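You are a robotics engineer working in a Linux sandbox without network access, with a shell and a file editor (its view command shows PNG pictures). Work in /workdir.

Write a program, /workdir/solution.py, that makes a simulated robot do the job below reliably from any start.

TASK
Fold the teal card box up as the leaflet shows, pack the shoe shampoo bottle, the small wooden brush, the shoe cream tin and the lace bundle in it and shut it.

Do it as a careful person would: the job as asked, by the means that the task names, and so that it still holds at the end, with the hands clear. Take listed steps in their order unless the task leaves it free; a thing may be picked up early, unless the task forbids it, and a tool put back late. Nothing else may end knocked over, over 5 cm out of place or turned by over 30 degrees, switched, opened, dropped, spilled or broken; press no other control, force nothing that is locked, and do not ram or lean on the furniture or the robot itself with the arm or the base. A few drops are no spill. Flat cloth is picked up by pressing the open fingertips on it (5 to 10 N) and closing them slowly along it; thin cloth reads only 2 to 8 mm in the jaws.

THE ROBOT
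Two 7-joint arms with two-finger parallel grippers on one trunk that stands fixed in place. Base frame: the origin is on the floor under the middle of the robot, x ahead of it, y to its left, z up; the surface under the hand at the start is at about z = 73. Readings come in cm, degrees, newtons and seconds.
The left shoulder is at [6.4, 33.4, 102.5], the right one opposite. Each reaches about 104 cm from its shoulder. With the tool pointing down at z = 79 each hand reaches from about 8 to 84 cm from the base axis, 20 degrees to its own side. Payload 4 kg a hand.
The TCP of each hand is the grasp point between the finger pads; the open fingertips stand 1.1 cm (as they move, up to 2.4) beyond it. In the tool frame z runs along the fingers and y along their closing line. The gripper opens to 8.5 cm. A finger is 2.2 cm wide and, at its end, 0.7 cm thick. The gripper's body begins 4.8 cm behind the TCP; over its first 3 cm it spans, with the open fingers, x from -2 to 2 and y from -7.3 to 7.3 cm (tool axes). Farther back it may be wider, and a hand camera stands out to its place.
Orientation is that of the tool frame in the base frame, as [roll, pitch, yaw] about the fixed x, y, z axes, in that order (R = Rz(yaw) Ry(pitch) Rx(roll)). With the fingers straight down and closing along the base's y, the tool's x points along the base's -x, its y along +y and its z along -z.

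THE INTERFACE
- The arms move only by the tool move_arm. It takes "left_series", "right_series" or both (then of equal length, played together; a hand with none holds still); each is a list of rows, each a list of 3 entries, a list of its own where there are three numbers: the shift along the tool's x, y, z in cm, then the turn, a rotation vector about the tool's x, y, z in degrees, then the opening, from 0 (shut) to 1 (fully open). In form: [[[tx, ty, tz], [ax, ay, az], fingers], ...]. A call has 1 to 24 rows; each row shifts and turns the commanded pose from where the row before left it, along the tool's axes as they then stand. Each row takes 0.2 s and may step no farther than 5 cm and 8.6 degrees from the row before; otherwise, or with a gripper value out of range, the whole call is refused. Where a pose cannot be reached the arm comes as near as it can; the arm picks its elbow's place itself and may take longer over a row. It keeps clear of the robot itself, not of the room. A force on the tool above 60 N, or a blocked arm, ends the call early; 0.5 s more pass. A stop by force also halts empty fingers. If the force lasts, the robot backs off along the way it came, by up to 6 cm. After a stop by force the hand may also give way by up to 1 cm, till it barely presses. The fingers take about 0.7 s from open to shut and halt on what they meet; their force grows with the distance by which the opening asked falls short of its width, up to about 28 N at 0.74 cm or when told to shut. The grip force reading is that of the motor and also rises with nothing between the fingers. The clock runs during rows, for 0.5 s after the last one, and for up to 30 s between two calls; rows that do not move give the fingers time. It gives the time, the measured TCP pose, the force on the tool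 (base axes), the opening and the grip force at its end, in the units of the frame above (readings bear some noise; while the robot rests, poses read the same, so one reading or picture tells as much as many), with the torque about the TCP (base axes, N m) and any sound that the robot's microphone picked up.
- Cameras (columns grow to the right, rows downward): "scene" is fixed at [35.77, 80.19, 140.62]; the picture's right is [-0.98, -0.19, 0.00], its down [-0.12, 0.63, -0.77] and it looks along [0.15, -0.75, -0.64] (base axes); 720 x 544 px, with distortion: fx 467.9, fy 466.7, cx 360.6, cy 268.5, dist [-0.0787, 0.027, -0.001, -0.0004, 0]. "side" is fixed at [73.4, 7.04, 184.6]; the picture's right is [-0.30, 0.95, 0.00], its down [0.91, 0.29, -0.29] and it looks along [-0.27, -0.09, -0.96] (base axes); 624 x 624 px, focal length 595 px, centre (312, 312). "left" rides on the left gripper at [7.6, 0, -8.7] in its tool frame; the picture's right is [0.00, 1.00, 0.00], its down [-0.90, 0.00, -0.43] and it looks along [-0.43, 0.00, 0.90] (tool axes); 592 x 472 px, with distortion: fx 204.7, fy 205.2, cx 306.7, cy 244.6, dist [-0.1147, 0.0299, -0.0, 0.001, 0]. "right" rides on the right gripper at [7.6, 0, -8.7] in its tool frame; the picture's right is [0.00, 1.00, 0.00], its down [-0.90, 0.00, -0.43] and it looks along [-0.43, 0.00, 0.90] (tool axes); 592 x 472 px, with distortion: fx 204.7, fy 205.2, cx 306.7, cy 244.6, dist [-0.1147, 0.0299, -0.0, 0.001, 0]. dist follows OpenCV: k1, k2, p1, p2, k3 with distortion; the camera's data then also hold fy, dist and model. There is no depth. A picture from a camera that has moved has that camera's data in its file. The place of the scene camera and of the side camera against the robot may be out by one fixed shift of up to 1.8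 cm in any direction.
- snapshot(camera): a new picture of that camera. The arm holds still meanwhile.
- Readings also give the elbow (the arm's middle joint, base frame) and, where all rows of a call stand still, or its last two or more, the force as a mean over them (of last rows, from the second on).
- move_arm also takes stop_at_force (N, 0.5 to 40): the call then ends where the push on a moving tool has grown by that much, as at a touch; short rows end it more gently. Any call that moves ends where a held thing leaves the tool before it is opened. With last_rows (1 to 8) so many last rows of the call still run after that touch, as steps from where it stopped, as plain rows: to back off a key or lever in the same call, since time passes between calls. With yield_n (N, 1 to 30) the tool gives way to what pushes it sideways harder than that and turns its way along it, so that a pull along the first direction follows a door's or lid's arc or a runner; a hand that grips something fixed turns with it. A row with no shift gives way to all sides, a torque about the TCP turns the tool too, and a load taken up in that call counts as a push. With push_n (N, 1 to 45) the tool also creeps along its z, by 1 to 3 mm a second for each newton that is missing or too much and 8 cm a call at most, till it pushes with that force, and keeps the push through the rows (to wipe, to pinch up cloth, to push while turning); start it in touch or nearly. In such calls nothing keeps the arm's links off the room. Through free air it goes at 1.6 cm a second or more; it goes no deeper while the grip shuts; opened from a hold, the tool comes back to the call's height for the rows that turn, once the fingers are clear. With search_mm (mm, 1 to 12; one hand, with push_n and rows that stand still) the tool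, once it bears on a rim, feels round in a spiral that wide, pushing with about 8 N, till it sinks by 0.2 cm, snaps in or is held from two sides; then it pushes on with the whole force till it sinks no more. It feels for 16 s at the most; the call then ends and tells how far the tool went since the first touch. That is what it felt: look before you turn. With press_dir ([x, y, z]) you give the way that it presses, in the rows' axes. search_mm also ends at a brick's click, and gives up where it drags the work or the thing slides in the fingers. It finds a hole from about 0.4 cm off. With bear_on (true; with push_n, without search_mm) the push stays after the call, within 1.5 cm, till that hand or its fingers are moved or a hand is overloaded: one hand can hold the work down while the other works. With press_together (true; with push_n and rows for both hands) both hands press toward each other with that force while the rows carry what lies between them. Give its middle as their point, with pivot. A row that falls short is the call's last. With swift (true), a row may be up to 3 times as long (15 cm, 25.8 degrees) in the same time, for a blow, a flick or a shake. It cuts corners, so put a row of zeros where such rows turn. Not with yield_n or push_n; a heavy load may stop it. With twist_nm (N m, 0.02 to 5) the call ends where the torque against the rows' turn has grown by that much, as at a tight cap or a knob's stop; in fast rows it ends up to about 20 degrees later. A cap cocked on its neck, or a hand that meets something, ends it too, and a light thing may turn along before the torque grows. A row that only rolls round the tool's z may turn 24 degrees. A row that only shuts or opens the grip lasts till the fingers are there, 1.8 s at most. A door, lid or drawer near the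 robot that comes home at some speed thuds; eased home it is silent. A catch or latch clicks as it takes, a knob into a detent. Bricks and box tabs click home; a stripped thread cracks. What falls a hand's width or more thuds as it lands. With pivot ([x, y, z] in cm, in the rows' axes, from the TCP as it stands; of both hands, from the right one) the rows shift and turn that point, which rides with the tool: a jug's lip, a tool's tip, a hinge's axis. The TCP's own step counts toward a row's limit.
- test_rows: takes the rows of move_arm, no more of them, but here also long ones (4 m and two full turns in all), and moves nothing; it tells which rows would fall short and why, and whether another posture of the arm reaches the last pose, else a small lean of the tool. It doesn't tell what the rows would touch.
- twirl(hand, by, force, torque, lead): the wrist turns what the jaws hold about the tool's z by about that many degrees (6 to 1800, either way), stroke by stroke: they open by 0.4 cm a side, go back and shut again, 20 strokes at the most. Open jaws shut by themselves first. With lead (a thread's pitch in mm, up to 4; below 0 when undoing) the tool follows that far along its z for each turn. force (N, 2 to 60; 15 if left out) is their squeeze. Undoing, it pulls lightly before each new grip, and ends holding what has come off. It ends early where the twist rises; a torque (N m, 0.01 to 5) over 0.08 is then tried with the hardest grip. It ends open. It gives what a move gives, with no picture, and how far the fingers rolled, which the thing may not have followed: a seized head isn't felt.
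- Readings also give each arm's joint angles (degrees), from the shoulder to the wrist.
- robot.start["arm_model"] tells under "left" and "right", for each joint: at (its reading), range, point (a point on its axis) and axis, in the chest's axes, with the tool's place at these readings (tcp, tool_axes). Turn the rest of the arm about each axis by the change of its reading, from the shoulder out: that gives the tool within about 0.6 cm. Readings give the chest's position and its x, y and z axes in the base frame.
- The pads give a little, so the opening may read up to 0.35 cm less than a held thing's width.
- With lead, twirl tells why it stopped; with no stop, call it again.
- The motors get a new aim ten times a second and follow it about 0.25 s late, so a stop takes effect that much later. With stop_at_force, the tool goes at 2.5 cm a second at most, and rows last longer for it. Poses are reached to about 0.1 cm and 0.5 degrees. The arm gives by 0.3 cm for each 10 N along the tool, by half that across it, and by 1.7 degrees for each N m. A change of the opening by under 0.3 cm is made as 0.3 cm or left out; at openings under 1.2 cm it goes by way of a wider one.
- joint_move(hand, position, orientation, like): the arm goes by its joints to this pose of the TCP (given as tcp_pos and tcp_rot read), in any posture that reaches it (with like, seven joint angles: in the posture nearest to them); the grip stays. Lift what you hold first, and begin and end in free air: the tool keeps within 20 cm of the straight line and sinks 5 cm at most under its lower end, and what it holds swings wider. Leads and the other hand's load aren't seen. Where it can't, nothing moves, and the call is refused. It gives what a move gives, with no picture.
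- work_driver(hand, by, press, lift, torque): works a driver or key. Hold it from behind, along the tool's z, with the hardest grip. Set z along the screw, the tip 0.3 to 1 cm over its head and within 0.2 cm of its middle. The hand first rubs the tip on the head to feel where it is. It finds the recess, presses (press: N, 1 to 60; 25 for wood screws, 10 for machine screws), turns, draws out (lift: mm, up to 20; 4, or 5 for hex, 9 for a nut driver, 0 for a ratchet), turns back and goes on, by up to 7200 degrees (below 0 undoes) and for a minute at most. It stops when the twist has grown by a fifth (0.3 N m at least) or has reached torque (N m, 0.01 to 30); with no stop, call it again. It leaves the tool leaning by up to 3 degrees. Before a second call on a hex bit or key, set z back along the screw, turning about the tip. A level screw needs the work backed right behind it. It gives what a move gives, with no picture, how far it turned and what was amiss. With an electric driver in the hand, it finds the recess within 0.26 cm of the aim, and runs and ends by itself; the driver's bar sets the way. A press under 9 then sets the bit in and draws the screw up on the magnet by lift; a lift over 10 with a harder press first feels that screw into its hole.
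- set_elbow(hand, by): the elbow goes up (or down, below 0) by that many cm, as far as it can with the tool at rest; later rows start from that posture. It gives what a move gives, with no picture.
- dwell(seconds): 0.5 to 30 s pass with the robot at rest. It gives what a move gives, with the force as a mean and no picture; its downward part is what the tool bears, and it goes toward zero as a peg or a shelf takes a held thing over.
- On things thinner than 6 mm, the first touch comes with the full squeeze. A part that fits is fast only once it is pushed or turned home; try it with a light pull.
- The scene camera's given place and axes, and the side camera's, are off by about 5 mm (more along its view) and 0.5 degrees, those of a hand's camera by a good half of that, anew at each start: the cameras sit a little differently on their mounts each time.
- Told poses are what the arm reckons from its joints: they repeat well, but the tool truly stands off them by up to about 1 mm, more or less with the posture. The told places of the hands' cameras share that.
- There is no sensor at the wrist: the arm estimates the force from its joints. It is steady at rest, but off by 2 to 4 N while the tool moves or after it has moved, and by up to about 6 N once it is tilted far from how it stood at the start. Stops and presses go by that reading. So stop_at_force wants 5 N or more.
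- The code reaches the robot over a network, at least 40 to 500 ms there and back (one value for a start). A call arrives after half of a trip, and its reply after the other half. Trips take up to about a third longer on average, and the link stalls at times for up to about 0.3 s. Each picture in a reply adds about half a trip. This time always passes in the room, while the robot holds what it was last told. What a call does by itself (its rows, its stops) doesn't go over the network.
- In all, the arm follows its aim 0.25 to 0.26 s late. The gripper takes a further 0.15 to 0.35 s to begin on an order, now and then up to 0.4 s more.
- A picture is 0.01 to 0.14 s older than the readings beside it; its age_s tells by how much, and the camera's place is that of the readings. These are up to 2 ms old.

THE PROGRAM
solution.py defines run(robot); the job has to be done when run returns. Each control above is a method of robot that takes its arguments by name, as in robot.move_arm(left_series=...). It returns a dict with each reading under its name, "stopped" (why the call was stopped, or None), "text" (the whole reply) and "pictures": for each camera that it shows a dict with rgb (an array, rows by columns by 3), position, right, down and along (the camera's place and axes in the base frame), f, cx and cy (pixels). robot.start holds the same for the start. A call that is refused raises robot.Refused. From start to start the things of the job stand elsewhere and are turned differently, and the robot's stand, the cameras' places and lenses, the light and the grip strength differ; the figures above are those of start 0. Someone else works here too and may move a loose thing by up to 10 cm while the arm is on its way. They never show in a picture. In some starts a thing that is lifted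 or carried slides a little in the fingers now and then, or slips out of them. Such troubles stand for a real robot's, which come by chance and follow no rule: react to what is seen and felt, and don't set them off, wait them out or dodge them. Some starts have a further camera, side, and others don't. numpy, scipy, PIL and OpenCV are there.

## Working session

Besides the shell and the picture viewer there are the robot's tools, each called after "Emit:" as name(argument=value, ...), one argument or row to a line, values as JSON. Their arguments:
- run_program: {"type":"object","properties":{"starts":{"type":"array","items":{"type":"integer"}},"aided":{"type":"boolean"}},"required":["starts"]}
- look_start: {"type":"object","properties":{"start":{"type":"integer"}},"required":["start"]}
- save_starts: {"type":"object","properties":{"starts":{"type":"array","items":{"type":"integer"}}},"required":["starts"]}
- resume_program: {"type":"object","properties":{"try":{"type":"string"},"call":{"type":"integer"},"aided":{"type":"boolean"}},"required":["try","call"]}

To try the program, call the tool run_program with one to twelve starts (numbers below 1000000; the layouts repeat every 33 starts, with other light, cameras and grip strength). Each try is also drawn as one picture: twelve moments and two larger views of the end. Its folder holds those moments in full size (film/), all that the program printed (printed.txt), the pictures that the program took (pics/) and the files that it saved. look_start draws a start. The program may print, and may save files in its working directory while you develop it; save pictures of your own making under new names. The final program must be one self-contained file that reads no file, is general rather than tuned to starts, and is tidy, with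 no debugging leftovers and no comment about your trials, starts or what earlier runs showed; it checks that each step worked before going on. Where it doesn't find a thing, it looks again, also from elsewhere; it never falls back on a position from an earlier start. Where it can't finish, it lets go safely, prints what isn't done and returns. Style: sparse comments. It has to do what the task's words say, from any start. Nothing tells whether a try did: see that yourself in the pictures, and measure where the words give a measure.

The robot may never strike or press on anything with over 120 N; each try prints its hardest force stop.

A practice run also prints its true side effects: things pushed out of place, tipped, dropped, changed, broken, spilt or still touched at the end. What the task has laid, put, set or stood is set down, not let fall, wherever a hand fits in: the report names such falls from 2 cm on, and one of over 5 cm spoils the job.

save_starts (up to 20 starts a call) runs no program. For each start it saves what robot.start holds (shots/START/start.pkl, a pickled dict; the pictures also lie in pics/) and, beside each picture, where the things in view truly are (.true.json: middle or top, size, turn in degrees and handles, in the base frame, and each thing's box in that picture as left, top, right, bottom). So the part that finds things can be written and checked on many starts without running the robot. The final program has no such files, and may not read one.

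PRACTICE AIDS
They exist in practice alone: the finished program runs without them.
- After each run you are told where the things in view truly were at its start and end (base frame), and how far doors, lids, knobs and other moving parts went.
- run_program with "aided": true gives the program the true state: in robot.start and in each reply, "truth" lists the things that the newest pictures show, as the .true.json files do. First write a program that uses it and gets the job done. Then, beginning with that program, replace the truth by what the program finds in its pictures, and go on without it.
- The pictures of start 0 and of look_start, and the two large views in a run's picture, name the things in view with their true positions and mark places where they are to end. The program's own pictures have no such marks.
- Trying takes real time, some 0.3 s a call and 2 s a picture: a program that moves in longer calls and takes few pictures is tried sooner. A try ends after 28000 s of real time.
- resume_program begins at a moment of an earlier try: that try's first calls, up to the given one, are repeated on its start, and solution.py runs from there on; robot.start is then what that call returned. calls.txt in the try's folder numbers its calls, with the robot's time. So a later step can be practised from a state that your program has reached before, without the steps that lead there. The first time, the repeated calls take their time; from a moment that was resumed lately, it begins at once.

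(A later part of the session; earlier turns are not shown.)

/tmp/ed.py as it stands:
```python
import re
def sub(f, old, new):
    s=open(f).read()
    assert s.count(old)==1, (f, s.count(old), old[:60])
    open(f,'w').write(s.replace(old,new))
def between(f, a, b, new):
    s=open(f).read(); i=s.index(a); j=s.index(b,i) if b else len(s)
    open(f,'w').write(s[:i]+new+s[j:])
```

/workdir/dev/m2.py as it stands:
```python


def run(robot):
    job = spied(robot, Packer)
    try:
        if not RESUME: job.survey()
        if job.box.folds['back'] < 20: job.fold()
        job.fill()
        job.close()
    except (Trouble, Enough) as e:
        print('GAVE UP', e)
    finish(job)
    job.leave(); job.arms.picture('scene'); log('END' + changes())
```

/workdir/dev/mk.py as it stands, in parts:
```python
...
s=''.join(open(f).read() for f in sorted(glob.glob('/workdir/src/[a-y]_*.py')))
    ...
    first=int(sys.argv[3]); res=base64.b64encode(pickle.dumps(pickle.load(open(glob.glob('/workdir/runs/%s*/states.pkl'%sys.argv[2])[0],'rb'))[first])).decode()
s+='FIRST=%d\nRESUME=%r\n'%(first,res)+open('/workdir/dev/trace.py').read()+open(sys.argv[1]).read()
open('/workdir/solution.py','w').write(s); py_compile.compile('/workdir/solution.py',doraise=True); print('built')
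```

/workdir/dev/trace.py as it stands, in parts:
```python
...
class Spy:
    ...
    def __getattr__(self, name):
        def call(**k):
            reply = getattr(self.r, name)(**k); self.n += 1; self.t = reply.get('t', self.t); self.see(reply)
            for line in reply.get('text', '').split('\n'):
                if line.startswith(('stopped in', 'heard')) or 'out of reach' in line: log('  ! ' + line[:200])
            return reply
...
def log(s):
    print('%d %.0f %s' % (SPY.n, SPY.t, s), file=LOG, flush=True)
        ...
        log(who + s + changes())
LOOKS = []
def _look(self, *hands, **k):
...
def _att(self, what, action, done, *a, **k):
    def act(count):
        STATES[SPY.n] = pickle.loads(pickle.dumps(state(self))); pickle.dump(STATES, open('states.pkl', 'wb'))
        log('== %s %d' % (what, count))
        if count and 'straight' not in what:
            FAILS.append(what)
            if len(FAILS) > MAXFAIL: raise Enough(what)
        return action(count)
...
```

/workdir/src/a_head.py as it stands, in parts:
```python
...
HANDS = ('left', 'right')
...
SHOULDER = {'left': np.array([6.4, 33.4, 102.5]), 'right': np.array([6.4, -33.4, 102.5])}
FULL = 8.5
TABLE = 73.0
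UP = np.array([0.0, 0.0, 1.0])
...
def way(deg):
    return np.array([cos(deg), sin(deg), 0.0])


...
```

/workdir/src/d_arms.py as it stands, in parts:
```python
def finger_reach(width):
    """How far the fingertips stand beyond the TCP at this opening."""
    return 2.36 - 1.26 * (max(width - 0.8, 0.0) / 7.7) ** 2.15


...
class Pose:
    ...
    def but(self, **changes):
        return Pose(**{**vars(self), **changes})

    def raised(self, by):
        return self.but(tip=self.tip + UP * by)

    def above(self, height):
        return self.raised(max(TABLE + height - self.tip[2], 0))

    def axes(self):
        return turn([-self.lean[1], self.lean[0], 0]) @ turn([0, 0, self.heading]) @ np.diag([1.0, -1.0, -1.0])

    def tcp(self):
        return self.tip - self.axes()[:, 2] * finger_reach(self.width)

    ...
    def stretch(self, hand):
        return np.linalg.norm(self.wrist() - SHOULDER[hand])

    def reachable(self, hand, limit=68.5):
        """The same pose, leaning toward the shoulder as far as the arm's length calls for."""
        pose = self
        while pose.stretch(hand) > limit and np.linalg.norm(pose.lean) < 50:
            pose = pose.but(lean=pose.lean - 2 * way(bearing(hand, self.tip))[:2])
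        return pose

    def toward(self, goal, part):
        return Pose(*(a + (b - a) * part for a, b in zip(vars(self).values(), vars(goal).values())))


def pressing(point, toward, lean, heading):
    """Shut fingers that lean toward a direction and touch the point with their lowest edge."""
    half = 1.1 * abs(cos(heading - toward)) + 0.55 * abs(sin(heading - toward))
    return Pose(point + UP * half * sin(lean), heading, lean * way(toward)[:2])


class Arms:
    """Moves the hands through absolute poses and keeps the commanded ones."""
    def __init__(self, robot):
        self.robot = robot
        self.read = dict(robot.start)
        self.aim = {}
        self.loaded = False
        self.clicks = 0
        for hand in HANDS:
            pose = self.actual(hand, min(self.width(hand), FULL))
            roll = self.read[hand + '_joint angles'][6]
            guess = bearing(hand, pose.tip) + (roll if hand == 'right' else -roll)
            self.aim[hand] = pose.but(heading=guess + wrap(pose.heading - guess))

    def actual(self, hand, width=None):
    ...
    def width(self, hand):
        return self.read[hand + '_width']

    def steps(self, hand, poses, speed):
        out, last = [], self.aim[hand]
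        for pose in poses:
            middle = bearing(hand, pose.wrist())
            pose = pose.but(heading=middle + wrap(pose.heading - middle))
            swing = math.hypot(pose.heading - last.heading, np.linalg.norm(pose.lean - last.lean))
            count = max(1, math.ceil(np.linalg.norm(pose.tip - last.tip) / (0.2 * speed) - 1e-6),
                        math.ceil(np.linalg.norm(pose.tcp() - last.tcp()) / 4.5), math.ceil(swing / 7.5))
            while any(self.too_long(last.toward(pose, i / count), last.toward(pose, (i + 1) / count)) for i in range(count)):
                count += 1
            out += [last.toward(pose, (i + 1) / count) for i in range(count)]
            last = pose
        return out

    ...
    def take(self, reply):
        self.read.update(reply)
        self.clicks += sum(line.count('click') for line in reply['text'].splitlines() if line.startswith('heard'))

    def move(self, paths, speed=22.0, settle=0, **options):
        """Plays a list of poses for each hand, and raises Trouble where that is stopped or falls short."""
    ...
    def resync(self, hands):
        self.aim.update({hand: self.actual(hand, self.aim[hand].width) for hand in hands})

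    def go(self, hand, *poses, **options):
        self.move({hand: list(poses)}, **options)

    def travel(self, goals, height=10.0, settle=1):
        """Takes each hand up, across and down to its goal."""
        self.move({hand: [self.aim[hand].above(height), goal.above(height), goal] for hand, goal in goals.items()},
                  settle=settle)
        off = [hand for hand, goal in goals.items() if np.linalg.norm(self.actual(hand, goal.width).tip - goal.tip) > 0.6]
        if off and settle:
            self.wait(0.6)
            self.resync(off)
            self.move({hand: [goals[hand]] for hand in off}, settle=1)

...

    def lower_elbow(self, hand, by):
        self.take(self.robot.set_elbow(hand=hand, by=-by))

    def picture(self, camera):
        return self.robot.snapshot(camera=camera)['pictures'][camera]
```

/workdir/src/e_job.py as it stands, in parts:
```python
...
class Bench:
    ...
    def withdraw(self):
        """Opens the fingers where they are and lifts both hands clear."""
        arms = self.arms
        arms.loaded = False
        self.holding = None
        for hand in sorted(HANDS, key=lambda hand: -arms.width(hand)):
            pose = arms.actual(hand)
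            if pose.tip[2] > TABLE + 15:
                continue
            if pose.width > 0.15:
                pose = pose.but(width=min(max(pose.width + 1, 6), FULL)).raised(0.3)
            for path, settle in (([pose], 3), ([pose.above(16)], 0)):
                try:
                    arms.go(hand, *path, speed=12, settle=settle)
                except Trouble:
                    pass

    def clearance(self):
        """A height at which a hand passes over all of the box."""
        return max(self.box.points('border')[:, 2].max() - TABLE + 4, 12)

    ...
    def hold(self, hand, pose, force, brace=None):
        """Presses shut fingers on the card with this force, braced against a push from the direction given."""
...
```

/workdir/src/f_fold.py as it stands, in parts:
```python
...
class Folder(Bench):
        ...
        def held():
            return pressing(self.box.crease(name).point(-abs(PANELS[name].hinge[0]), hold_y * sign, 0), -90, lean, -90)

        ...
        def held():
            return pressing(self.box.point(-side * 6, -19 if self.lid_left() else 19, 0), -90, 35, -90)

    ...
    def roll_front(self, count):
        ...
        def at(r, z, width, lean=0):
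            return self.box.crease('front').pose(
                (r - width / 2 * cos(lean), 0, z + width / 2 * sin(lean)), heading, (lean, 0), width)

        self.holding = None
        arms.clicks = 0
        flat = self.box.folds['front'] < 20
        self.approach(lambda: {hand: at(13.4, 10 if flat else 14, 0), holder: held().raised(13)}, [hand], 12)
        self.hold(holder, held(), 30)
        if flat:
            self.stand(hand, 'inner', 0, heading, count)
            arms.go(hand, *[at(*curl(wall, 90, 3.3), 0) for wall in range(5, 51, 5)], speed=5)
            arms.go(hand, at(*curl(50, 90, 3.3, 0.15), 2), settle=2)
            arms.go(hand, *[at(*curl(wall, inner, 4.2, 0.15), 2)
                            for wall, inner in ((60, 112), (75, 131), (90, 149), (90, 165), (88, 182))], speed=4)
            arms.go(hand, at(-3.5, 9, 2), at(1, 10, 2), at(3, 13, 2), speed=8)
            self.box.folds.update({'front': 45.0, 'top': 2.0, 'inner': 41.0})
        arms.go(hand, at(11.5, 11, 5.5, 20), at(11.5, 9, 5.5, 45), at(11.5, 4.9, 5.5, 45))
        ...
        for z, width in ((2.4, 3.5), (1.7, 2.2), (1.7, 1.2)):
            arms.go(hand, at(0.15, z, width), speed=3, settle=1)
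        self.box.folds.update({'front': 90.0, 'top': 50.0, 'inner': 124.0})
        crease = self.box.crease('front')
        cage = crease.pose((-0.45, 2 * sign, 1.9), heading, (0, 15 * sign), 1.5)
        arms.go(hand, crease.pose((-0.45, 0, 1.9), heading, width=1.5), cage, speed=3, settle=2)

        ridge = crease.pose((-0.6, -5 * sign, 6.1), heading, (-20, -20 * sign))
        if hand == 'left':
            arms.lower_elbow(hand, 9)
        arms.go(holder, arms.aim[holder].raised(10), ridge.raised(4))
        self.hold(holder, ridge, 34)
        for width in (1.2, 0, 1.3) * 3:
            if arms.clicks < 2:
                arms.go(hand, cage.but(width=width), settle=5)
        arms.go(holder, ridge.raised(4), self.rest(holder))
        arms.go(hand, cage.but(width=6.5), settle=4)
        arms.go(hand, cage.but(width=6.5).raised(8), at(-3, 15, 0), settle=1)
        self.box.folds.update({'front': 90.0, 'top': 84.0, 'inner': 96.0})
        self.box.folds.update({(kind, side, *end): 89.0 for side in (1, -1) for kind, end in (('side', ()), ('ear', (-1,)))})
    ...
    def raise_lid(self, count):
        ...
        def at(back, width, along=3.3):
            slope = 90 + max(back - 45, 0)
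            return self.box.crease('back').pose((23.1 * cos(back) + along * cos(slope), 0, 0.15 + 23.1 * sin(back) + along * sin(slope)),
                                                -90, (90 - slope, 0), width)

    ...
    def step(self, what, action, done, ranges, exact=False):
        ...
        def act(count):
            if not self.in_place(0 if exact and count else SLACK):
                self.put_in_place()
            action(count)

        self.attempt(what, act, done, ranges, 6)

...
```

```bash
cd /workdir; python3 - <<'EOF'
exec(open('tools/ed.py').read())
between('src/d_arms.py','    def lower_elbow(','    def picture(','''    def swing_elbow(self, hand, low, high):
        """Keeps the elbow a little outward: the upper arm's roll drifts, and inward the arms get in each other's way."""
        pose, goal = self.aim[hand], (low + high) / 2
        if low < self.read[hand + '_joint angles'][2] < high or pose.tip[2] < TABLE + 9:
            return
        for _ in range(4):
            joints = np.array(self.read[hand + '_joint angles'])
            if abs(goal - joints[2]) < 8:
                return
            like = joints + np.clip(goal - joints[2], -40, 40) * np.array([0.6, 0, 1, 0, -0.55, 0, 0.5])
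            try:
                self.take(self.robot.joint_move(
                    hand=hand, position=pose.tcp().tolist(), like=like.tolist(),
                    orientation=Rotation.from_matrix(pose.axes()).as_euler('xyz', degrees=True).tolist()))
            except self.robot.Refused:
                return
            if self.read['stopped']:
                self.resync(HANDS)
                return

''')
sub('src/f_fold.py','''        if hand == 'left':
            arms.lower_elbow(hand, 9)
''','')
sub('src/f_fold.py','''        self.hold(holder, held(), 30)
        if flat:''','''        if hand == 'left':
            arms.swing_elbow(hand, -48, -22)
        self.hold(holder, held(), 30)
        if flat:''')
sub('src/e_job.py','''            try:
                action(count)
''','''            try:
                for hand in HANDS:
                    self.arms.swing_elbow(hand, -40, 8)
                action(count)
''')
sub('dev/trace.py',"log('== %s %d' % (what, count))","log('== %s %d j3 %s' % (what, count, [round(self.arms.read[h + '_joint angles'][2]) for h in HANDS]))")
sub('dev/trace.py',"            for line in reply.get('text', '')","            if name == 'joint_move': log('  jm %s %s' % (k['hand'], reply[k['hand'] + '_joint angles']))\n            for line in reply.get('text', '')")
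EOF
python3 dev/mk.py dev/m2.py 043_start15 125
```

```text
built
```

Emit:
resume_program(
  try="043_start15",
  call=125,
  aided=true,
)

```text
start 15: the program ran to its end; ended at 586 s after 166 calls; force stops 0; side effects: care box flap is still touched; picture: runs/045_start15/film.png
truly, at the start (base frame, cm): teal card box middle [43.3, 23.4, 73.1], turned 178.0 degrees; shoe shampoo bottle middle [57.2, -34.4, 74.4], turned -123.0 degrees; teal card box inside top [43.3, 23.2, 73.3], turned 178.0 degrees; small wooden brush middle [51.7, -30.7, 74.5], turned -128.0 degrees; shoe cream tin middle [45.9, -26.8, 74.4], turned -125.0 degrees; lace bundle middle [40.2, -22.9, 74.3], turned -121.0 degrees; cream goods tray middle [48.9, -28.8, 73.6], turned -125.0 degrees; teal card box back wall middle [42.8, 11.3, 73.1], turned to -0.0 degrees (shut 90.0, open 0.0); teal card box lid flap middle [41.9, -11.3, 73.1], turned to 0.0 degrees (shut 90.0, open 0.0); teal card box lid middle [42.4, -0.2, 73.1], turned to 0.0 degrees (shut 90.0, open 0.0); teal card box left back ear middle [55.9, 11.1, 73.1], turned to 0.0 degrees (shut 90.0, open 0.0); teal card box right back ear middle [29.8, 12.1, 73.1], turned to 0.0 degrees (shut 90.0, open 0.0); teal card box left lid wing middle [54.3, -1.1, 73.1], turned to 0.0 degrees (shut 90.0, open 0.0); teal card box left side middle [56.4, 22.8, 73.1], turned to 0.0 degrees (shut 90.0, open 0.0); teal card box right lid wing middle [30.4, -0.1, 73.1], turned to 0.0 degrees (shut 90.0, open 0.0); teal card box right side middle [30.3, 23.9, 73.1], turned to -0.0 degrees (shut 90.0, open 0.0)
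truly, at the end (base frame, cm): teal card box middle [37.5, 32.3, 76.3], turned 0.0 degrees; shoe shampoo bottle middle [57.2, -34.4, 74.4], turned -123.0 degrees; teal card box inside top [37.5, 32.4, 76.5], turned 0.0 degrees; small wooden brush middle [51.7, -30.7, 74.5], turned -128.0 degrees; shoe cream tin middle [45.9, -26.8, 74.4], turned -125.0 degrees; lace bundle middle [40.2, -22.9, 74.3], turned -121.0 degrees; teal card box lid flap middle [37.6, 52.1, 102.1], turned to 29.6 degrees (shut 90.0, open 0.0); teal card box lid middle [37.6, 47.9, 92.1], turned to -0.4 degrees (shut 90.0, open 0.0); teal card box left lid wing middle [28.1, 46.1, 93.6], turned to 95.2 degrees (shut 90.0, open 0.0); teal card box right lid wing middle [47.1, 46.1, 93.5], turned to 94.4 degrees (shut 90.0, open 0.0); teal card box back wall middle [37.5, 42.3, 82.0], turned to 41.1 degrees (shut 90.0, open 0.0); teal card box left back ear middle [30.3, 39.7, 82.2], turned to 87.8 degrees (shut 90.0, open 0.0); teal card box right back ear middle [44.8, 39.7, 82.2], turned to 87.8 degrees (shut 90.0, open 0.0); teal card box left side middle [27.3, 31.3, 79.1], turned to 88.8 degrees (shut 90.0, open 0.0); teal card box right side middle [47.8, 31.3, 79.0], turned to 88.8 degrees (shut 90.0, open 0.0); cream goods tray middle [48.9, -28.8, 73.6], turned -125.0 degrees
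truly, parts that move: teal card box back wall turns from 90 (shut) to 0 (open) degrees: -0 at the start, -3 to 83.1 on the way, 41.1 at the end; teal card box lid flap turns from 90 (shut) to 0 (open) degrees: 0 at the start, 0 to 89.5 on the way, 29.6 at the end; teal card box lid turns from 90 (shut) to 0 (open) degrees: 0 at the start, -0.4 to 6.2 on the way, -0.4 at the end; teal card box left back ear turns from 90 (shut) to 0 (open) degrees: 0 at the start, -48.1 to 150.2 on the way, 87.8 at the end; teal card box right back ear turns from 90 (shut) to 0 (open) degrees: 0 at the start, -48.6 to 150.4 on the way, 87.8 at the end; teal card box left lid wing turns from 90 (shut) to 0 (open) degrees: 0 at the start, 0 to 161.1 on the way, 95.2 at the end; teal card box left side turns from 90 (shut) to 0 (open) degrees: 0 at the start, 0 to 151.7 on the way, 88.8 at the end; teal card box right lid wing turns from 90 (shut) to 0 (open) degrees: 0 at the start, 0 to 159.8 on the way, 94.4 at the end
fold a lid wing up: right hand out of reach, approached as far as the arm can: row 9 (row 9: the arm would meet the other arm; short by 1.0 cm and 2.0 degrees)
raise the lid: left hand out of reach, approached as far as the arm can: row 21 (row 21: the arm would meet the other arm; short by 0.5 cm and 1.0 degrees)
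GAVE UP right hand out of reach, approached as far as the arm can: row 1 (row 1: the arm would meet the other arm; short by 3.8 cm and 0.0 degrees)
end 287 578.5 ['fold a lid wing up']
```

```bash
cd /workdir; grep -v "pry:\|stand:\|bend_over" runs/045_start15/trace.txt | cut -c1-190
```

```text
125 261 == lay the blank straight 0 j3 [5, -35]
126 266 drag:901 l(-0.5 -18.1 8.83|-1 -2 0|w0.0) r(-0.6 26.0 9.09|2 -1 -1|w0.0) lfe=84 rfe=84 [50.5 27.2 73.2 y-180 t0]
128 266 LOOK drag:901 l seen 119 sh 0.58 wr 0.002 db 0.02 err -0.00 0.06 -0.4 cpu0.1
129 269 drag:905 l(-0.6 -18.0 1.08|1 -3 1|w0.0) r(-0.5 26.0 1.28|-0 -0 1|w0.0)
130 271 drag:906 l(-0.6 -18.1 0.29|3 -3 12|w0.0) r(-0.6 26.0 0.29|1 2 7|w0.0)
131 273 drag:907 l(2.0 -16.2 0.30|-4 -5 8|w0.0) r(2.1 27.9 0.29|-2 -2 4|w0.0) [48.3 25.6 73.2 y-180 t0]
132 274 drag:909 l(2.4 -16.0 9.84|-0 -4 -1|w0.0) r(2.3 28.0 10.04|2 -1 2|w0.0)
134 274 LOOK drag:915 l seen 136 sh 0.65 wr 0.002 db 0.02 err 0.05 0.04 -0.3 cpu0.1
135 277   jm left [-21.6, 31.3, -11.4, 104.7, 8.6, 44.7, -9.4]
135 277 == lock the front wall 0 j3 [-11, -34]
136 280 roll_front:1080 l(0.0 -22.6 10.05|2 -4 0|w0.0) r(0.2 3.0 13.41|-0 -1 -0|w0.0) LS=90 RS=90 lbe=84 rbe=84
137 280 LOOK roll_front:1080 l seen 66 sh 0.76 wr 0.002 db 0.05 err 0.12 -0.10 0.0 cpu0.1
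138 282   jm left [-39.7, 35.8, -30.0, 101.3, 22.8, 48.9, -0.9]
139 283 hold:809 r(0.1 2.9 1.92|0 -1 -0|w0.0)
140 285 hold:812 r(0.0 2.9 0.46|0 4 13|w0.0)
141 286 hold:812 r(0.0 2.8 0.47|5 9 30|w0.0)
155 312 roll_front:1086 l(-0.0 -13.1 8.36|-1 -4 -4|w0.3) LS=88 RS=88 rfe=86 FW=52 WT=3 IW=36
156 313 roll_front:1087 l(0.0 -12.3 8.47|1 -5 -1|w2.0) lfe=86 FW=48 IW=44
157 317 roll_front:1088 l(-0.0 -3.6 6.51|0 -3 5|w2.0) lfe=90 rfe=90 FW=89 WT=11 IW=84
158 319 roll_front:1090 l(0.0 -11.2 13.00|2 -1 -2|w2.0) lfe=88 rfe=87 FW=44 WT=1 IW=41
159 322 roll_front:1092 l(-0.1 -18.8 6.82|3 -4 2|w5.5)
161 329 roll_front:1093 l(0.0 -7.3 3.95|2 -6 5|w4.1) lfe=90 rfe=90 FW=90 WT=10 IW=116
162 331   ! stopped in row 4 (left hand): the held thing left the tool; the commanded pose is now the measured one
163 333 roll_front:1097 l(-0.1 -7.6 2.59|-0 -4 4|w3.6) IW=133
164 334 roll_front:1097 l(-0.0 -8.2 2.02|1 -1 8|w2.4) WT=28 IW=130
165 335 roll_front:1097 l(-0.0 -8.5 1.83|-0 0 5|w1.8) WT=41 IW=127
166 338 roll_front:1101 l(-1.8 -8.9 1.84|3 -5 1|w1.2) WT=52 IW=124 [48.8 25.9 73.1 y180 t0]
167 341 roll_front:1104 r(5.0 -8.7 10.01|-0 1 -1|w0.0) elb[ 38.  39. 129.] WT=47 [49.1 25.8 73.2 y-179 t0]
168 342 hold:809 r(5.0 -8.7 7.53|-2 -1 -1|w0.0)
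169 344 hold:812 r(5.0 -8.9 6.72|1 8 19|w0.0) WT=50 IW=122 BW=-2
170 346 hold:812 r(4.9 -9.1 6.71|3 10 28|w0.0) WT=52 [49.0 25.9 73.6 y-179 t3]
171 347 hold:812 r(4.9 -9.2 6.71|4 10 31|w0.0) WT=54
172 349 roll_front:1108 l(-2.1 -9.2 1.90|-3 -10 -1|w1.4) WT=59 IW=117
173 351 roll_front:1108 l(-2.1 -9.1 1.92|-1 -9 -1|w0.9) WT=62 [48.9 25.9 73.4 y180 t2]
174 353 roll_front:1108 l(-2.1 -9.1 1.90|-2 -9 -1|w1.5) WT=70 IW=105
175 356 roll_front:1108 l(-2.1 -9.0 1.92|-2 -9 -1|w1.4)
176 358 roll_front:1108 l(-2.1 -9.2 1.93|-1 -11 -0|w0.9) IW=110
177 360   ! heard: click, click
177 360 roll_front:1108 l(-2.2 -9.1 1.92|-3 -9 -2|w1.4) WT=82 IW=98
178 364 roll_front:1109 r(11.2 45.3 21.88|-0 -1 -0|w0.0) elb[ 38.  39. 130.] BW=-0 [48.7 25.7 73.2 y178 t0]
179 366 roll_front:1110 l(-2.0 -8.8 1.87|-0 -3 1|w6.5)
180 368 roll_front:1111 l(0.0 -6.2 14.90|1 -2 0|w0.0)
181 368 LOOK roll_front:1116 l seen 106 sh 0.89 wr 0.001 db 0.06 err -0.00 -0.12 0.2 WT+3 cpu0.1
181 368 == move the box beside the tray 0 j3 [-17, -8]
182 370 turn_box:1127 r(13.8 55.7 21.83|1 -1 2|w0.0)
183 372 slide:840 l(0.0 -8.9 9.91|1 -3 2|w4.5)
184 372 LOOK slide:840 l seen 62 sh 0.74 wr 0.004 db 0.07 err 0.05 0.12 0.2 cpu0.1
185 374 slide:841 l(0.0 -8.9 2.98|2 -3 1|w4.5)
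186 375 slide:842 l(-0.0 -8.9 2.94|1 -3 -0|w0.9)
189 389 slide:854 l(-0.5 30.7 3.00|1 -2 2|w0.9) IW=99 [48.5 4.0 73.2 y0 t0]
190 391 slide:861 l(0.0 -8.9 2.95|-2 2 1|w4.5) WT=80
191 392 slide:862 l(-0.0 -8.8 12.99|1 3 1|w4.5)
192 392 LOOK slide:863 l seen 83 sh 0.73 wr 0.002 db 0.07 err -0.05 -0.13 0.1 rbe-3 WT+4 IW-4 cpu0.1
193 395   jm left [30.2, 45.4, -21.7, 72.8, 16.6, 64.9, 127.0]
193 395 == fold a lid wing up 0 j3 [-22, -2]
194 398   ! right hand out of reach, approached as far as the arm can: row 9 (row 9: the arm would meet the other arm; short by 1.0 cm and 2.0 degrees)
194 398 fold_up:1012 l(-3.2 1.2 11.78|-4 47 -4|w3.6) r(-5.9 -3.9 16.86|4 -44 5|w0.0)
195 400 withdraw:766 l(-3.1 1.2 12.17|-3 49 -5|w6.0) r(-5.9 -3.9 16.81|3 -45 6|w0.0)
196 401 withdraw:766 l(-3.2 0.8 15.33|-1 43 -21|w6.0)
197 404 inspect:778 r(-11.7 -21.6 22.54|-2 1 1|w0.0)
199 412 inspect:781 l(6.8 -5.7 19.14|-1 4 -1|w8.5)
201 415 inspect:781 l(7.0 -3.0 19.00|0 2 -1|w8.5)
203 417 inspect:783 l(-6.0 -2.9 18.98|0 3 0|w8.5)
204 417 LOOK inspect:785 l seen 165 sh 0.83 wr 0.001 db 0.03 err -0.07 -0.07 0.0 lbe-3 rbe-3 WT+4 IW-4 cpu0.2
205 420   jm left [49.1, 30.0, 11.8, 88.5, -6.4, 62.3, -125.9]
206 422   jm left [33.1, 30.8, -13.3, 88.1, 8.0, 62.1, -138.3]
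206 422 == fold a lid wing up 1 j3 [-13, -9]
207 426 fold_up:1012 l(-16.0 25.4 10.05|-1 2 1|w0.0) r(-1.3 25.4 11.65|1 1 -1|w0.0)
209 429 fold_up:1012 r(0.1 23.5 12.67|1 -0 1|w0.0)
210 429 LOOK fold_up:1012 l seen 83 sh 0.42 wr 0.004 db 0.05 err 0.16 -0.14 -0.0 lbe-3 rbe-3 WT+4 cpu0.1
211 430 hold:809 r(0.0 23.5 2.21|3 0 -0|w0.0)
212 432 hold:812 r(0.1 23.7 0.95|-0 -5 18|w0.0)
213 434 hold:812 r(0.1 23.8 0.94|-5 -13 36|w0.0)
214 435 hold:816 r(0.1 23.8 0.92|5 -5 30|w0.0)
233 474 fold_up:1019 l(-7.6 25.5 15.00|-2 2 0|w0.0) r(-1.6 17.2 11.21|2 -0 -0|w0.0) [46.6 4.5 73.1 y-4 t0]
234 474 LOOK fold_up:1022 l seen 92 sh 0.44 wr 0.004 db 0.06 err 0.09 -0.22 0.4 lbe-3 WT+4 lw+4 cpu0.1
234 474 == fold a lid wing up 0 j3 [-13, -15]
235 477 fold_up:1012 l(16.0 25.5 10.03|-2 2 0|w0.0) r(-0.0 23.5 12.65|2 0 -1|w0.0)
236 477 LOOK fold_up:1012 l seen 90 sh 0.45 wr 0.003 db 0.05 err -0.24 -0.21 0.0 lbe-3 cpu0.1
237 478 hold:809 r(-0.0 23.6 2.31|2 2 0|w0.0)
238 480 hold:812 r(0.1 23.7 0.96|-2 -4 17|w0.0)
239 482 hold:812 r(0.1 23.8 0.94|-4 -11 34|w0.0)
240 483 hold:816 r(0.6 24.3 0.94|-10 -9 35|w0.0) [47.2 5.1 73.2 y-4 t0]
259 521 fold_up:1019 l(7.7 25.5 15.06|-1 2 0|w0.0) r(0.8 16.9 11.15|1 1 0|w0.0) [47.8 5.0 73.2 y-3 t0]
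260 521 LOOK fold_up:1022 l seen 86 sh 0.42 wr 0.004 db 0.07 err -0.12 -0.19 -0.1 lbe-3 WT+4 rw+3 cpu0.1
260 521 == raise the lid 0 j3 [-13, -12]
261 525 raise_lid:1146 l(0.0 38.7 10.00|-2 4 2|w0.0) r(0.0 23.6 13.64|2 0 0|w0.0)
262 525 LOOK raise_lid:1146 l seen 81 sh 0.81 wr 0.002 db 0.05 err -0.03 -0.24 -0.0 lbe-3 WT+4 rw+4 cpu0.1
263 527 hold:809 r(0.0 23.6 2.21|3 1 -1|w0.0)
264 529 hold:812 r(0.1 23.7 0.95|0 -4 15|w0.0)
265 530 hold:812 r(0.1 23.8 0.93|-3 -8 29|w0.0)
279 555 raise_lid:1150 r(-0.1 1.2 12.47|4 0 0|w0.0)
280 557 hold:809 r(-0.1 1.2 2.08|2 2 -0|w0.0)
281 558 hold:812 r(-0.0 1.2 0.85|-2 -4 19|w0.0)
282 560 hold:812 r(-0.0 1.2 0.84|-3 -5 25|w0.0)
284 570   ! left hand out of reach, approached as far as the arm can: row 21 (row 21: the arm would meet the other arm; short by 0.5 cm and 1.0 degrees)
284 570 raise_lid:1152 l(0.1 7.3 25.65|3 5 -2|w0.3) lbe=89 BW=83 FL=42 [48.1 5.3 73.1 y-2 t0]
285 572 withdraw:766 r(0.0 1.4 0.88|1 -1 5|w0.0)
286 577   ! right hand out of reach, approached as far as the arm can: row 4 (row 4: the arm would meet the other arm; short by 1.1 cm and 0.0 degrees)
286 577 withdraw:766 r(-0.0 1.5 8.35|1 2 0|w0.0) rbe=88 BW=69 LID=6 FL=56 [47.7 0.0 73.5 y-3 t2]
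287 578   ! right hand out of reach, approached as far as the arm can: row 1 (row 1: the arm would meet the other arm; short by 3.8 cm and 0.0 degrees)
287 578 inspect:778 r(-0.1 1.5 8.31|1 2 1|w0.0)
288 580 withdraw:766 r(-0.1 1.5 8.31|1 2 1|w0.0)
289 581   ! right hand out of reach, approached as far as the arm can: row 1 (row 1: the arm would meet the other arm; short by 1.9 cm and 0.0 degrees)
289 581 withdraw:766 r(-0.1 1.5 8.31|1 2 1|w0.0)
290 586 leave:1390 l(-12.5 46.4 30.04|-1 2 0|w0.3) r(-9.5 -25.6 30.02|-2 2 0|w0.0) BW=41 LID=-0 FL=30 [37.5 32.3 76.3 y0 t20]
291 586 END
```

View /workdir/runs/045_start15/film.png

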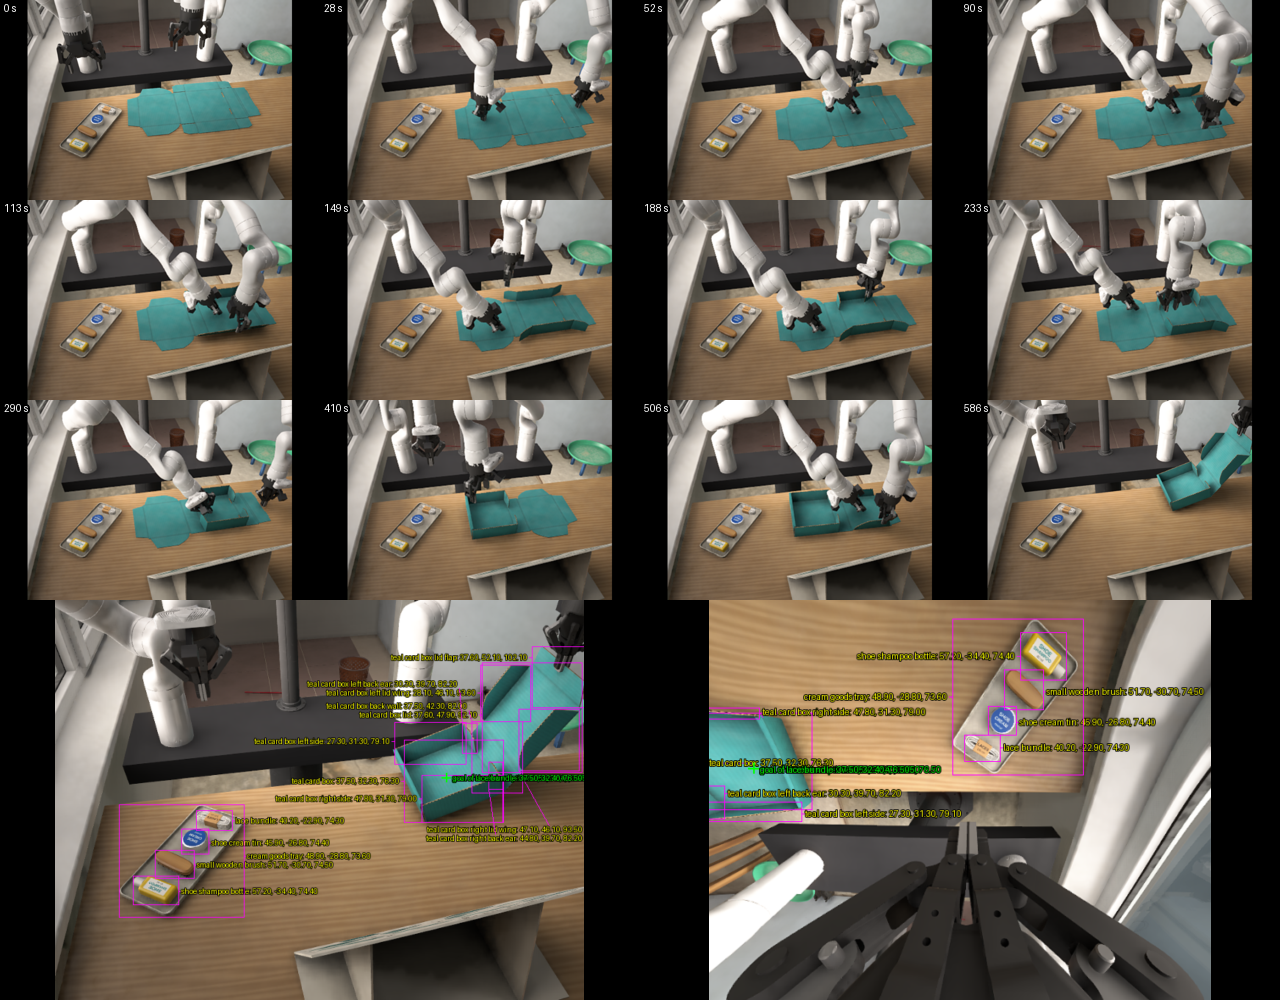

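```bash
cd /workdir; python3 - <<'EOF'
exec(open('tools/ed.py').read())
f='src/d_arms.py'
sub(f,'''def finger_reach(width):''','''# Balls (x, y, z, radius in the tool's axes) that cover fingers, gripper, camera and wrist.
HULL = np.array([(0, 0, 1, 1.6), (0, 4, -3, 2.5), (0, -4, -3, 2.5), (0, 4.5, -7, 3), (0, -4.5, -7, 3), (0, 0, -10.5, 5.5),
                 (6.5, 0, -9.5, 3), (6, 0, -17, 4), (0, 0, -17, 4.8), (0, 0, -24, 4.8), (0, 0, -31, 5)])


def finger_reach(width):''')
sub(f,'''    def toward(self, goal, part):''','''    def hull(self, hand):
        """Middles and radii of balls round the hand and the forearm."""
        wrist, span = self.wrist(), min(self.stretch(hand), 73)
        along = (wrist - SHOULDER[hand]) / self.stretch(hand)
        up = UP - along * along[2]
        part = (42 ** 2 - 31.4 ** 2 + span ** 2) / (2 * span)
        elbow = SHOULDER[hand] + along * part + up / np.linalg.norm(up) * math.sqrt(max(42 ** 2 - part ** 2, 0))
        middles = np.vstack([HULL[:, :3] @ self.axes().T + self.tcp(), np.linspace(wrist, elbow, 5)[1:]])
        return middles, np.r_[HULL[:, 3], [5] * 4]

    def toward(self, goal, part):''')
sub(f,'''def pressing(point''','''def gap(poses):
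    (left, left_radii), (right, right_radii) = (poses[hand].hull(hand) for hand in HANDS)
    return (np.linalg.norm(left[:, None] - right, axis=2) - left_radii[:, None] - right_radii).min()


def pressing(point''')
sub(f,'''    def steps(self, hand, poses, speed):
        out, last = [], self.aim[hand]
''','''    def steps(self, hand, poses, speed, last=None):
        out, last = [], last or self.aim[hand]
''')
between(f,'    def travel(self','        off = [hand for','''    def plan(self, stages, height):
        """The paths for these goals, one stage after the other, and how near the arms come on them."""
        now, paths, least = dict(self.aim), [], 99.0
        for goals in stages:
            paths.append({hand: [now[hand].above(height), goal.above(height), goal] for hand, goal in goals.items()})
            steps = {hand: self.steps(hand, poses, 22, now[hand]) for hand, poses in paths[-1].items()}
            for i in range(max(map(len, steps.values()))):
                now.update({hand: s[min(i, len(s) - 1)] for hand, s in steps.items()})
                least = min(least, gap(now))
        return paths, least

    def travel(self, goals, height=10.0, settle=1):
        """Takes each hand up, across and down to its goal, in an order that keeps the arms apart."""
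        singly = [{hand: goal} for hand, goal in goals.items()]
        orders = [[goals], singly, singly[::-1]]
        for hand, y in (('right', -22), ('left', 22)):
            aside = self.aim[hand].above(height)
            if hand in goals or not (self.loaded or self.aim[hand].tip[2] < TABLE + 5):
                aside = aside.but(tip=aside.tip + (0, y, 0)).reachable(hand)
                orders.append([{hand: aside}, *sorted(singly, key=lambda goal: hand in goal)])
        needed = min(2.5, gap(self.aim), gap({**self.aim, **goals}) if len(goals) > 1 else 2.5) - 0.2
        plans = []
        for order in orders:
            plans.append(self.plan(order, height))
            if plans[-1][1] > needed:
                break
        for paths in max(plans, key=lambda plan: plan[1])[0]:
            self.move(paths, settle=settle)
''')
f='src/e_job.py'
between(f,'        for hand in sorted(HANDS, key=lambda hand: -arms.width(hand)):','    def clearance(','''        for hand in sorted(HANDS, key=lambda hand: -arms.width(hand)):
            pose = arms.actual(hand)
            if pose.tip[2] > TABLE + (15 if pose.width > 8.2 else 28):
                continue
            if pose.width > 0.15:
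                pose = pose.but(width=min(max(pose.width + 1, 6), FULL)).raised(0.3)
            back = pose.raised(1).but(tip=pose.tip + UP - pose.axes()[:, 2] * 6)
            for path, settle in (([pose], 3), ([pose.raised(1), back], 0), ([back.above(16)], 0)):
                try:
                    arms.go(hand, *path, speed=12, settle=settle)
                except Trouble:
                    pass

''')
sub(f,"back = pose.raised(1).but(tip=","back = pose.but(tip=")
sub('src/f_fold.py',"slope = 90 + max(back - 45, 0)","slope = 90 + min(max(back - 45, 0), 28)")
sub('dev/trace.py',"LOOKS = []","""_plan0 = Arms.plan
def _plan(self, stages, height):
    r = _plan0(self, stages, height)
    if r[1] < 2.3 or len(stages) > 1: log('  plan %s gap %.1f' % ([''.join(h[0] for h in g) for g in stages], r[1]))
    return r
Arms.plan = _plan
LOOKS = []""")
EOF
python3 dev/mk.py dev/m2.py 045_start15 193
```

```text
built
```

Emit:
resume_program(
  try="045_start15",
  call=193,
  aided=true,
)

```text
start 15: the program ran to its end; ended at 768 s after 185 calls; force stops 0; side effects: none; picture: runs/046_start15/film.png
truly, at the start (base frame, cm): teal card box middle [43.3, 23.4, 73.1], turned 178.0 degrees; shoe shampoo bottle middle [57.2, -34.4, 74.4], turned -123.0 degrees; teal card box inside top [43.3, 23.2, 73.3], turned 178.0 degrees; small wooden brush middle [51.7, -30.7, 74.5], turned -128.0 degrees; shoe cream tin middle [45.9, -26.8, 74.4], turned -125.0 degrees; lace bundle middle [40.2, -22.9, 74.3], turned -121.0 degrees; cream goods tray middle [48.9, -28.8, 73.6], turned -125.0 degrees; teal card box back wall middle [42.8, 11.3, 73.1], turned to -0.0 degrees (shut 90.0, open 0.0); teal card box lid flap middle [41.9, -11.3, 73.1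], turned to 0.0 degrees (shut 90.0, open 0.0); teal card box lid middle [42.4, -0.2, 73.1], turned to 0.0 degrees (shut 90.0, open 0.0); teal card box left back ear middle [55.9, 11.1, 73.1], turned to 0.0 degrees (shut 90.0, open 0.0); teal card box right back ear middle [29.8, 12.1, 73.1], turned to 0.0 degrees (shut 90.0, open 0.0); teal card box left lid wing middle [54.3, -1.1, 73.1], turned to 0.0 degrees (shut 90.0, open 0.0); teal card box left side middle [56.4, 22.8, 73.1], turned to 0.0 degrees (shut 90.0, open 0.0); teal card box right lid wing middle [30.4, -0.1, 73.1], turned to 0.0 degrees (shut 90.0, open 0.0); teal card box right side middle [30.3, 23.9, 73.1], turned to -0.0 degrees (shut 90.0, open 0.0)
truly, at the end (base frame, cm): teal card box middle [49.2, 4.6, 73.1], turned 0.0 degrees; teal card box inside top [49.2, 4.8, 73.3], turned 0.0 degrees; small wooden brush middle [55.0, 3.2, 74.4], turned -90.0 degrees; shoe cream tin middle [49.2, 9.9, 74.3], turned -44.0 degrees; lace bundle middle [49.5, 2.0, 74.2], turned -90.0 degrees; teal card box wall top middle [49.2, -4.2, 79.0], turned to 79.6 degrees (shut 90.0, open 0.0); teal card box left front ear middle [42.0, -4.2, 76.1], turned to 89.6 degrees (shut 90.0, open 0.0); teal card box front wall middle [49.2, -4.5, 76.1], turned to 89.6 degrees (shut 90.0, open 0.0); cream goods tray middle [48.9, -28.8, 73.6], turned -125.0 degrees; teal card box inner wall middle [49.2, -3.8, 76.2], turned to 99.6 degrees (shut 90.0, open 0.0); teal card box lid flap middle [49.2, -3.5, 76.2], turned to 89.3 degrees (shut 90.0, open 0.0); teal card box left lid wing middle [39.7, 4.8, 76.5], turned to 94.3 degrees (shut 90.0, open 0.0); teal card box left side middle [39.0, 4.6, 76.1], turned to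 89.3 degrees (shut 90.0, open 0.0); teal card box right front ear middle [56.5, -4.2, 76.1], turned to 89.6 degrees (shut 90.0, open 0.0); teal card box lid middle [49.2, 5.1, 78.8], turned to 90.9 degrees (shut 90.0, open 0.0); teal card box right lid wing middle [58.7, 4.9, 76.5], turned to 94.3 degrees (shut 90.0, open 0.0)
truly, parts that move: teal card box back wall turns from 90 (shut) to 0 (open) degrees: -0 at the start, -3 to 90.4 on the way, 89.9 at the end; teal card box lid flap turns from 90 (shut) to 0 (open) degrees: 0 at the start, 0 to 102.6 on the way, 89.3 at the end; teal card box lid turns from 90 (shut) to 0 (open) degrees: 0 at the start, -0.8 to 90.9 on the way, 90.9 at the end; teal card box left back ear turns from 90 (shut) to 0 (open) degrees: 0 at the start, 0 to 90 on the way, 89.6 at the end; teal card box right back ear turns from 90 (shut) to 0 (open) degrees: 0 at the start, 0 to 90 on the way, 89.8 at the end; teal card box left lid wing turns from 90 (shut) to 0 (open) degrees: 0 at the start, 0 to 159.8 on the way, 94.3 at the end; teal card box left side turns from 90 (shut) to 0 (open) degrees: 0 at the start, 0 to 90 on the way, 89.3 at the end; teal card box right lid wing turns from 90 (shut) to 0 (open) degrees: 0 at the start, 0 to 159.7 on the way, 94.3 at the end
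end 376 762.3 []
```

```bash
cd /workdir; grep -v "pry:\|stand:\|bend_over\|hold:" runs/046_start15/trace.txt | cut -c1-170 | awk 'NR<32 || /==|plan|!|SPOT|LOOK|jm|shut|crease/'
```

```text
193 395 == fold a lid wing up 0 j3 [-22, -2]
193 395   plan ['lr'] gap -9.0
193 395   plan ['l', 'r'] gap 4.0
195 405 fold_up:1057 l(-16.0 25.5 10.02|1 1 1|w0.0) LS=89 lfe=90 lbe=84 rbe=84 [48.5 3.9 73.2 y0 t0]
196 410 fold_up:1057 r(0.1 23.6 12.68|2 1 0|w0.0) RS=89 WT=80
197 410 LOOK fold_up:1057 l seen 82 sh 0.41 wr 0.004 db 0.05 err 0.14 -0.12 0.0 rbe-3 WT+4 cpu0.1
220 455 fold_up:1064 l(-7.7 25.5 15.09|-2 2 0|w0.0) r(-1.5 17.4 11.08|2 1 -1|w0.0) [47.4 4.3 73.2 y-2 t0]
221 455 LOOK fold_up:1067 l seen 97 sh 0.46 wr 0.001 db 0.06 err 0.14 -0.15 0.2 WT+4 cpu0.1
222 458   jm left [20.7, 17.5, 19.5, 116.1, -7.9, 47.8, -86.8]
223 460   jm left [-5.4, 18.1, -13.5, 115.2, 5.5, 47.5, -101.3]
223 460 == fold a lid wing up 0 j3 [-14, -12]
223 460   plan ['lr'] gap -0.6
223 460   plan ['l', 'r'] gap 3.9
224 463 fold_up:1057 l(16.0 25.5 10.01|-1 2 -1|w0.0)
225 464 fold_up:1057 r(0.0 23.6 12.57|2 1 0|w0.0)
226 464 LOOK fold_up:1057 l seen 90 sh 0.44 wr 0.003 db 0.05 err -0.25 -0.16 -0.2 cpu0.1
249 510 fold_up:1064 l(7.6 25.5 15.06|-0 1 -0|w0.0) r(0.8 17.0 11.09|2 -0 0|w0.0) [48.9 5.0 73.2 y0 t0]
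250 510 LOOK fold_up:1067 l seen 83 sh 0.40 wr 0.001 db 0.07 err -0.19 -0.19 -0.3 rbe-3 WT+4 cpu0.1
250 510 == raise the lid 0 j3 [-11, -9]
251 515 raise_lid:1191 l(-0.1 38.8 10.04|-1 4 2|w0.0) r(0.0 23.7 13.64|3 -0 1|w0.0)
252 515 LOOK raise_lid:1191 l seen 92 sh 0.89 wr 0.001 db 0.05 err 0.06 -0.21 -0.1 rbe-3 WT+4 cpu0.1
269 545 raise_lid:1195 r(0.1 1.3 12.41|1 -0 2|w0.0) FW=90
274 560 raise_lid:1197 l(0.1 6.9 26.15|3 5 -0|w0.3) lbe=89 rbe=89 BW=86 FL=25
276 571 raise_lid:1199 l(0.0 24.5 20.71|-2 2 2|w0.3) lbe=88 BW=47 FL=45 [49.3 5.3 73.1 y1 t0]
277 573 raise_lid:1200 l(-0.0 24.5 20.66|-1 1 1|w5.0)
278 574 raise_lid:1201 l(-0.0 24.1 27.33|-1 2 -0|w5.0) BW=34
280 582 raise_lid:1203 l(-7.0 30.1 26.97|-1 2 1|w8.5) r(14.1 0.3 16.90|-1 0 1|w8.5)
282 582 LOOK raise_lid:1205 l seen 218 sh 0.77 wr 0.001 db 0.03 err 0.05 -0.11 -0.4 rbe-5 WT+4 IW-4 cpu0.4
282 582 == pack the shoe shampoo bottle 0 j3 [-39, -25]
283 585 pack:1333 l(-7.0 30.1 26.96|-0 3 1|w8.5)
284 588 seek:1264 r(-3.6 -38.5 20.82|0 2 1|w8.5)
285 588 SPOT bottle sc0.37 err(-0.9 0.0 2) brush sc0.89 err(0.2 0.1 1) bundle sc0.29 err(-0.1 0.1 0) tin sc0.48 err(-0.0 -0.0 -45) cpu0.9
287 592 SPOT bottle sc0.51 err(-1.0 0.0 0) cpu0.1
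293 602 LOOK pack:1344 l seen 116 sh 0.78 wr 0.025 db 0.06 err 0.03 -0.02 -0.2 WT+4 IW-4 cpu0.1
295 606   ! stopped in row 1 (right hand): the force on the tool changed by as much as was asked; the commanded pose now lies on the row's line, as far along as the tool 
299 611 SPOT bottle sc0.49 in(-5.3 -1.4) err(-1.0 0.1 0) cpu0.1
299 611 == pack the small wooden brush 0 j3 [-38, -26]
302 616 SPOT brush sc0.89 err(0.1 0.1 1) cpu0.1
308 626 LOOK pack:1344 l seen 129 sh 0.86 wr 0.011 db 0.05 err 0.07 -0.09 -0.1 rbe-5 WT+4 IW-4 cpu0.1
314 635 SPOT brush sc1.76 in(5.7 -1.8) err(0.2 -0.1 0) cpu0.1
314 635 == pack the lace bundle 0 j3 [-38, -24]
317 639 SPOT bundle sc0.27 err(0.1 0.1 0) cpu0.2
323 649 LOOK pack:1344 l seen 122 sh 0.84 wr 0.002 db 0.05 err 0.10 -0.08 -0.2 rbe-5 WT+4 IW-4 cpu0.1
325 652   ! stopped in row 1 (right hand): the force on the tool changed by as much as was asked; the commanded pose now lies on the row's line, as far along as the tool 
329 657 SPOT bundle sc0.90 in(0.3 -2.9) err(0.1 0.0 -1) cpu0.2
329 657 == pack the shoe cream tin 0 j3 [-38, -24]
332 663 SPOT tin sc0.80 err(0.0 -0.1 -32) cpu0.1
338 673 LOOK pack:1344 l seen 112 sh 0.76 wr 0.006 db 0.06 err 0.10 0.03 -0.1 rbe-5 WT+4 IW-4 cpu0.1
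340 677   ! stopped in row 1 (right hand): the force on the tool changed by as much as was asked; the commanded pose now lies on the row's line, as far along as the tool 
344 682 SPOT tin sc0.84 in(0.1 5.2) err(0.0 0.1 56) cpu0.1
346 684 SPOT bottle sc0.50 in(-5.4 -1.5) err(-0.9 0.0 0) brush sc1.76 in(5.7 -1.9) err(0.2 -0.1 0) bundle sc0.89 in(0.3 -3.0) err(0.2 0.0 -1) tin sc0.83 in(0.1 5.2) err(0
346 684 == shut the lid 0 j3 [-38, -24]
347 686 shut:1385 l(-7.0 30.0 27.00|-1 2 1|w8.5)
349 694 shut:1386 r(-0.0 -12.0 12.27|2 1 -1|w0.0)
351 694 LOOK shut:1386 l seen 198 sh 0.68 wr 0.008 db 0.03 err 0.16 -0.08 -0.1 WT+4 IW-4 cpu0.2
352 696 shut:1387 r(-0.0 -10.2 4.19|3 -0 1|w0.0)
353 699 shut:1388 l(0.0 30.1 27.70|-3 2 2|w0.0)
354 701 crease_lid:1371 l(-0.0 33.7 7.01|-1 3 0|w0.0)
356 711 crease_lid:1372 l(-0.0 1.1 11.39|-2 4 2|w0.0) BW=90 LID=60 FL=48
358 719 crease_lid:1375 l(-0.0 22.3 19.00|-1 1 1|w0.0) LID=30
359 723 shut:1393 l(-0.0 20.1 8.98|-2 4 2|w8.1) BW=45
360 728 shut:1394 l(0.0 6.4 6.25|-2 6 1|w8.1) lbe=90 BW=90 LID=62
361 730 shut:1396 r(0.1 -16.3 8.88|-1 0 -0|w0.0)
362 734 shut:1397 r(-0.0 -9.1 6.65|1 -4 -2|w0.0) LID=60 FL=90
363 735 shut:1399 l(-0.0 6.2 6.24|-2 7 9|w8.2) LID=65 FL=98
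364 736 shut:1399 l(0.0 5.9 5.77|-2 5 6|w8.2) LID=74 FL=103
365 738 shut:1400 r(0.0 -13.2 7.39|1 -1 -1|w0.0) FL=97
366 739 shut:1401 l(-0.1 5.6 5.20|-3 6 4|w8.1) LID=83 FL=95 [49.2 4.6 73.1 y0 t0]
367 741 shut:1402 l(0.0 11.4 17.65|-2 2 0|w8.1)
368 743 shut:1403 r(-0.1 -6.3 11.95|-1 0 -0|w0.0)
369 745 shut:1404 r(-0.1 -6.3 5.91|1 1 3|w0.0) LID=91 FL=90
371 751 shut:1406 r(0.0 -6.2 7.03|0 1 1|w0.0)
376 762 LOOK check_lid:1415 l seen 244 sh 0.75 wr 0.002 db 0.02 err 0.01 -0.03 -0.1 lbe-3 WT+4 cpu0.3
```

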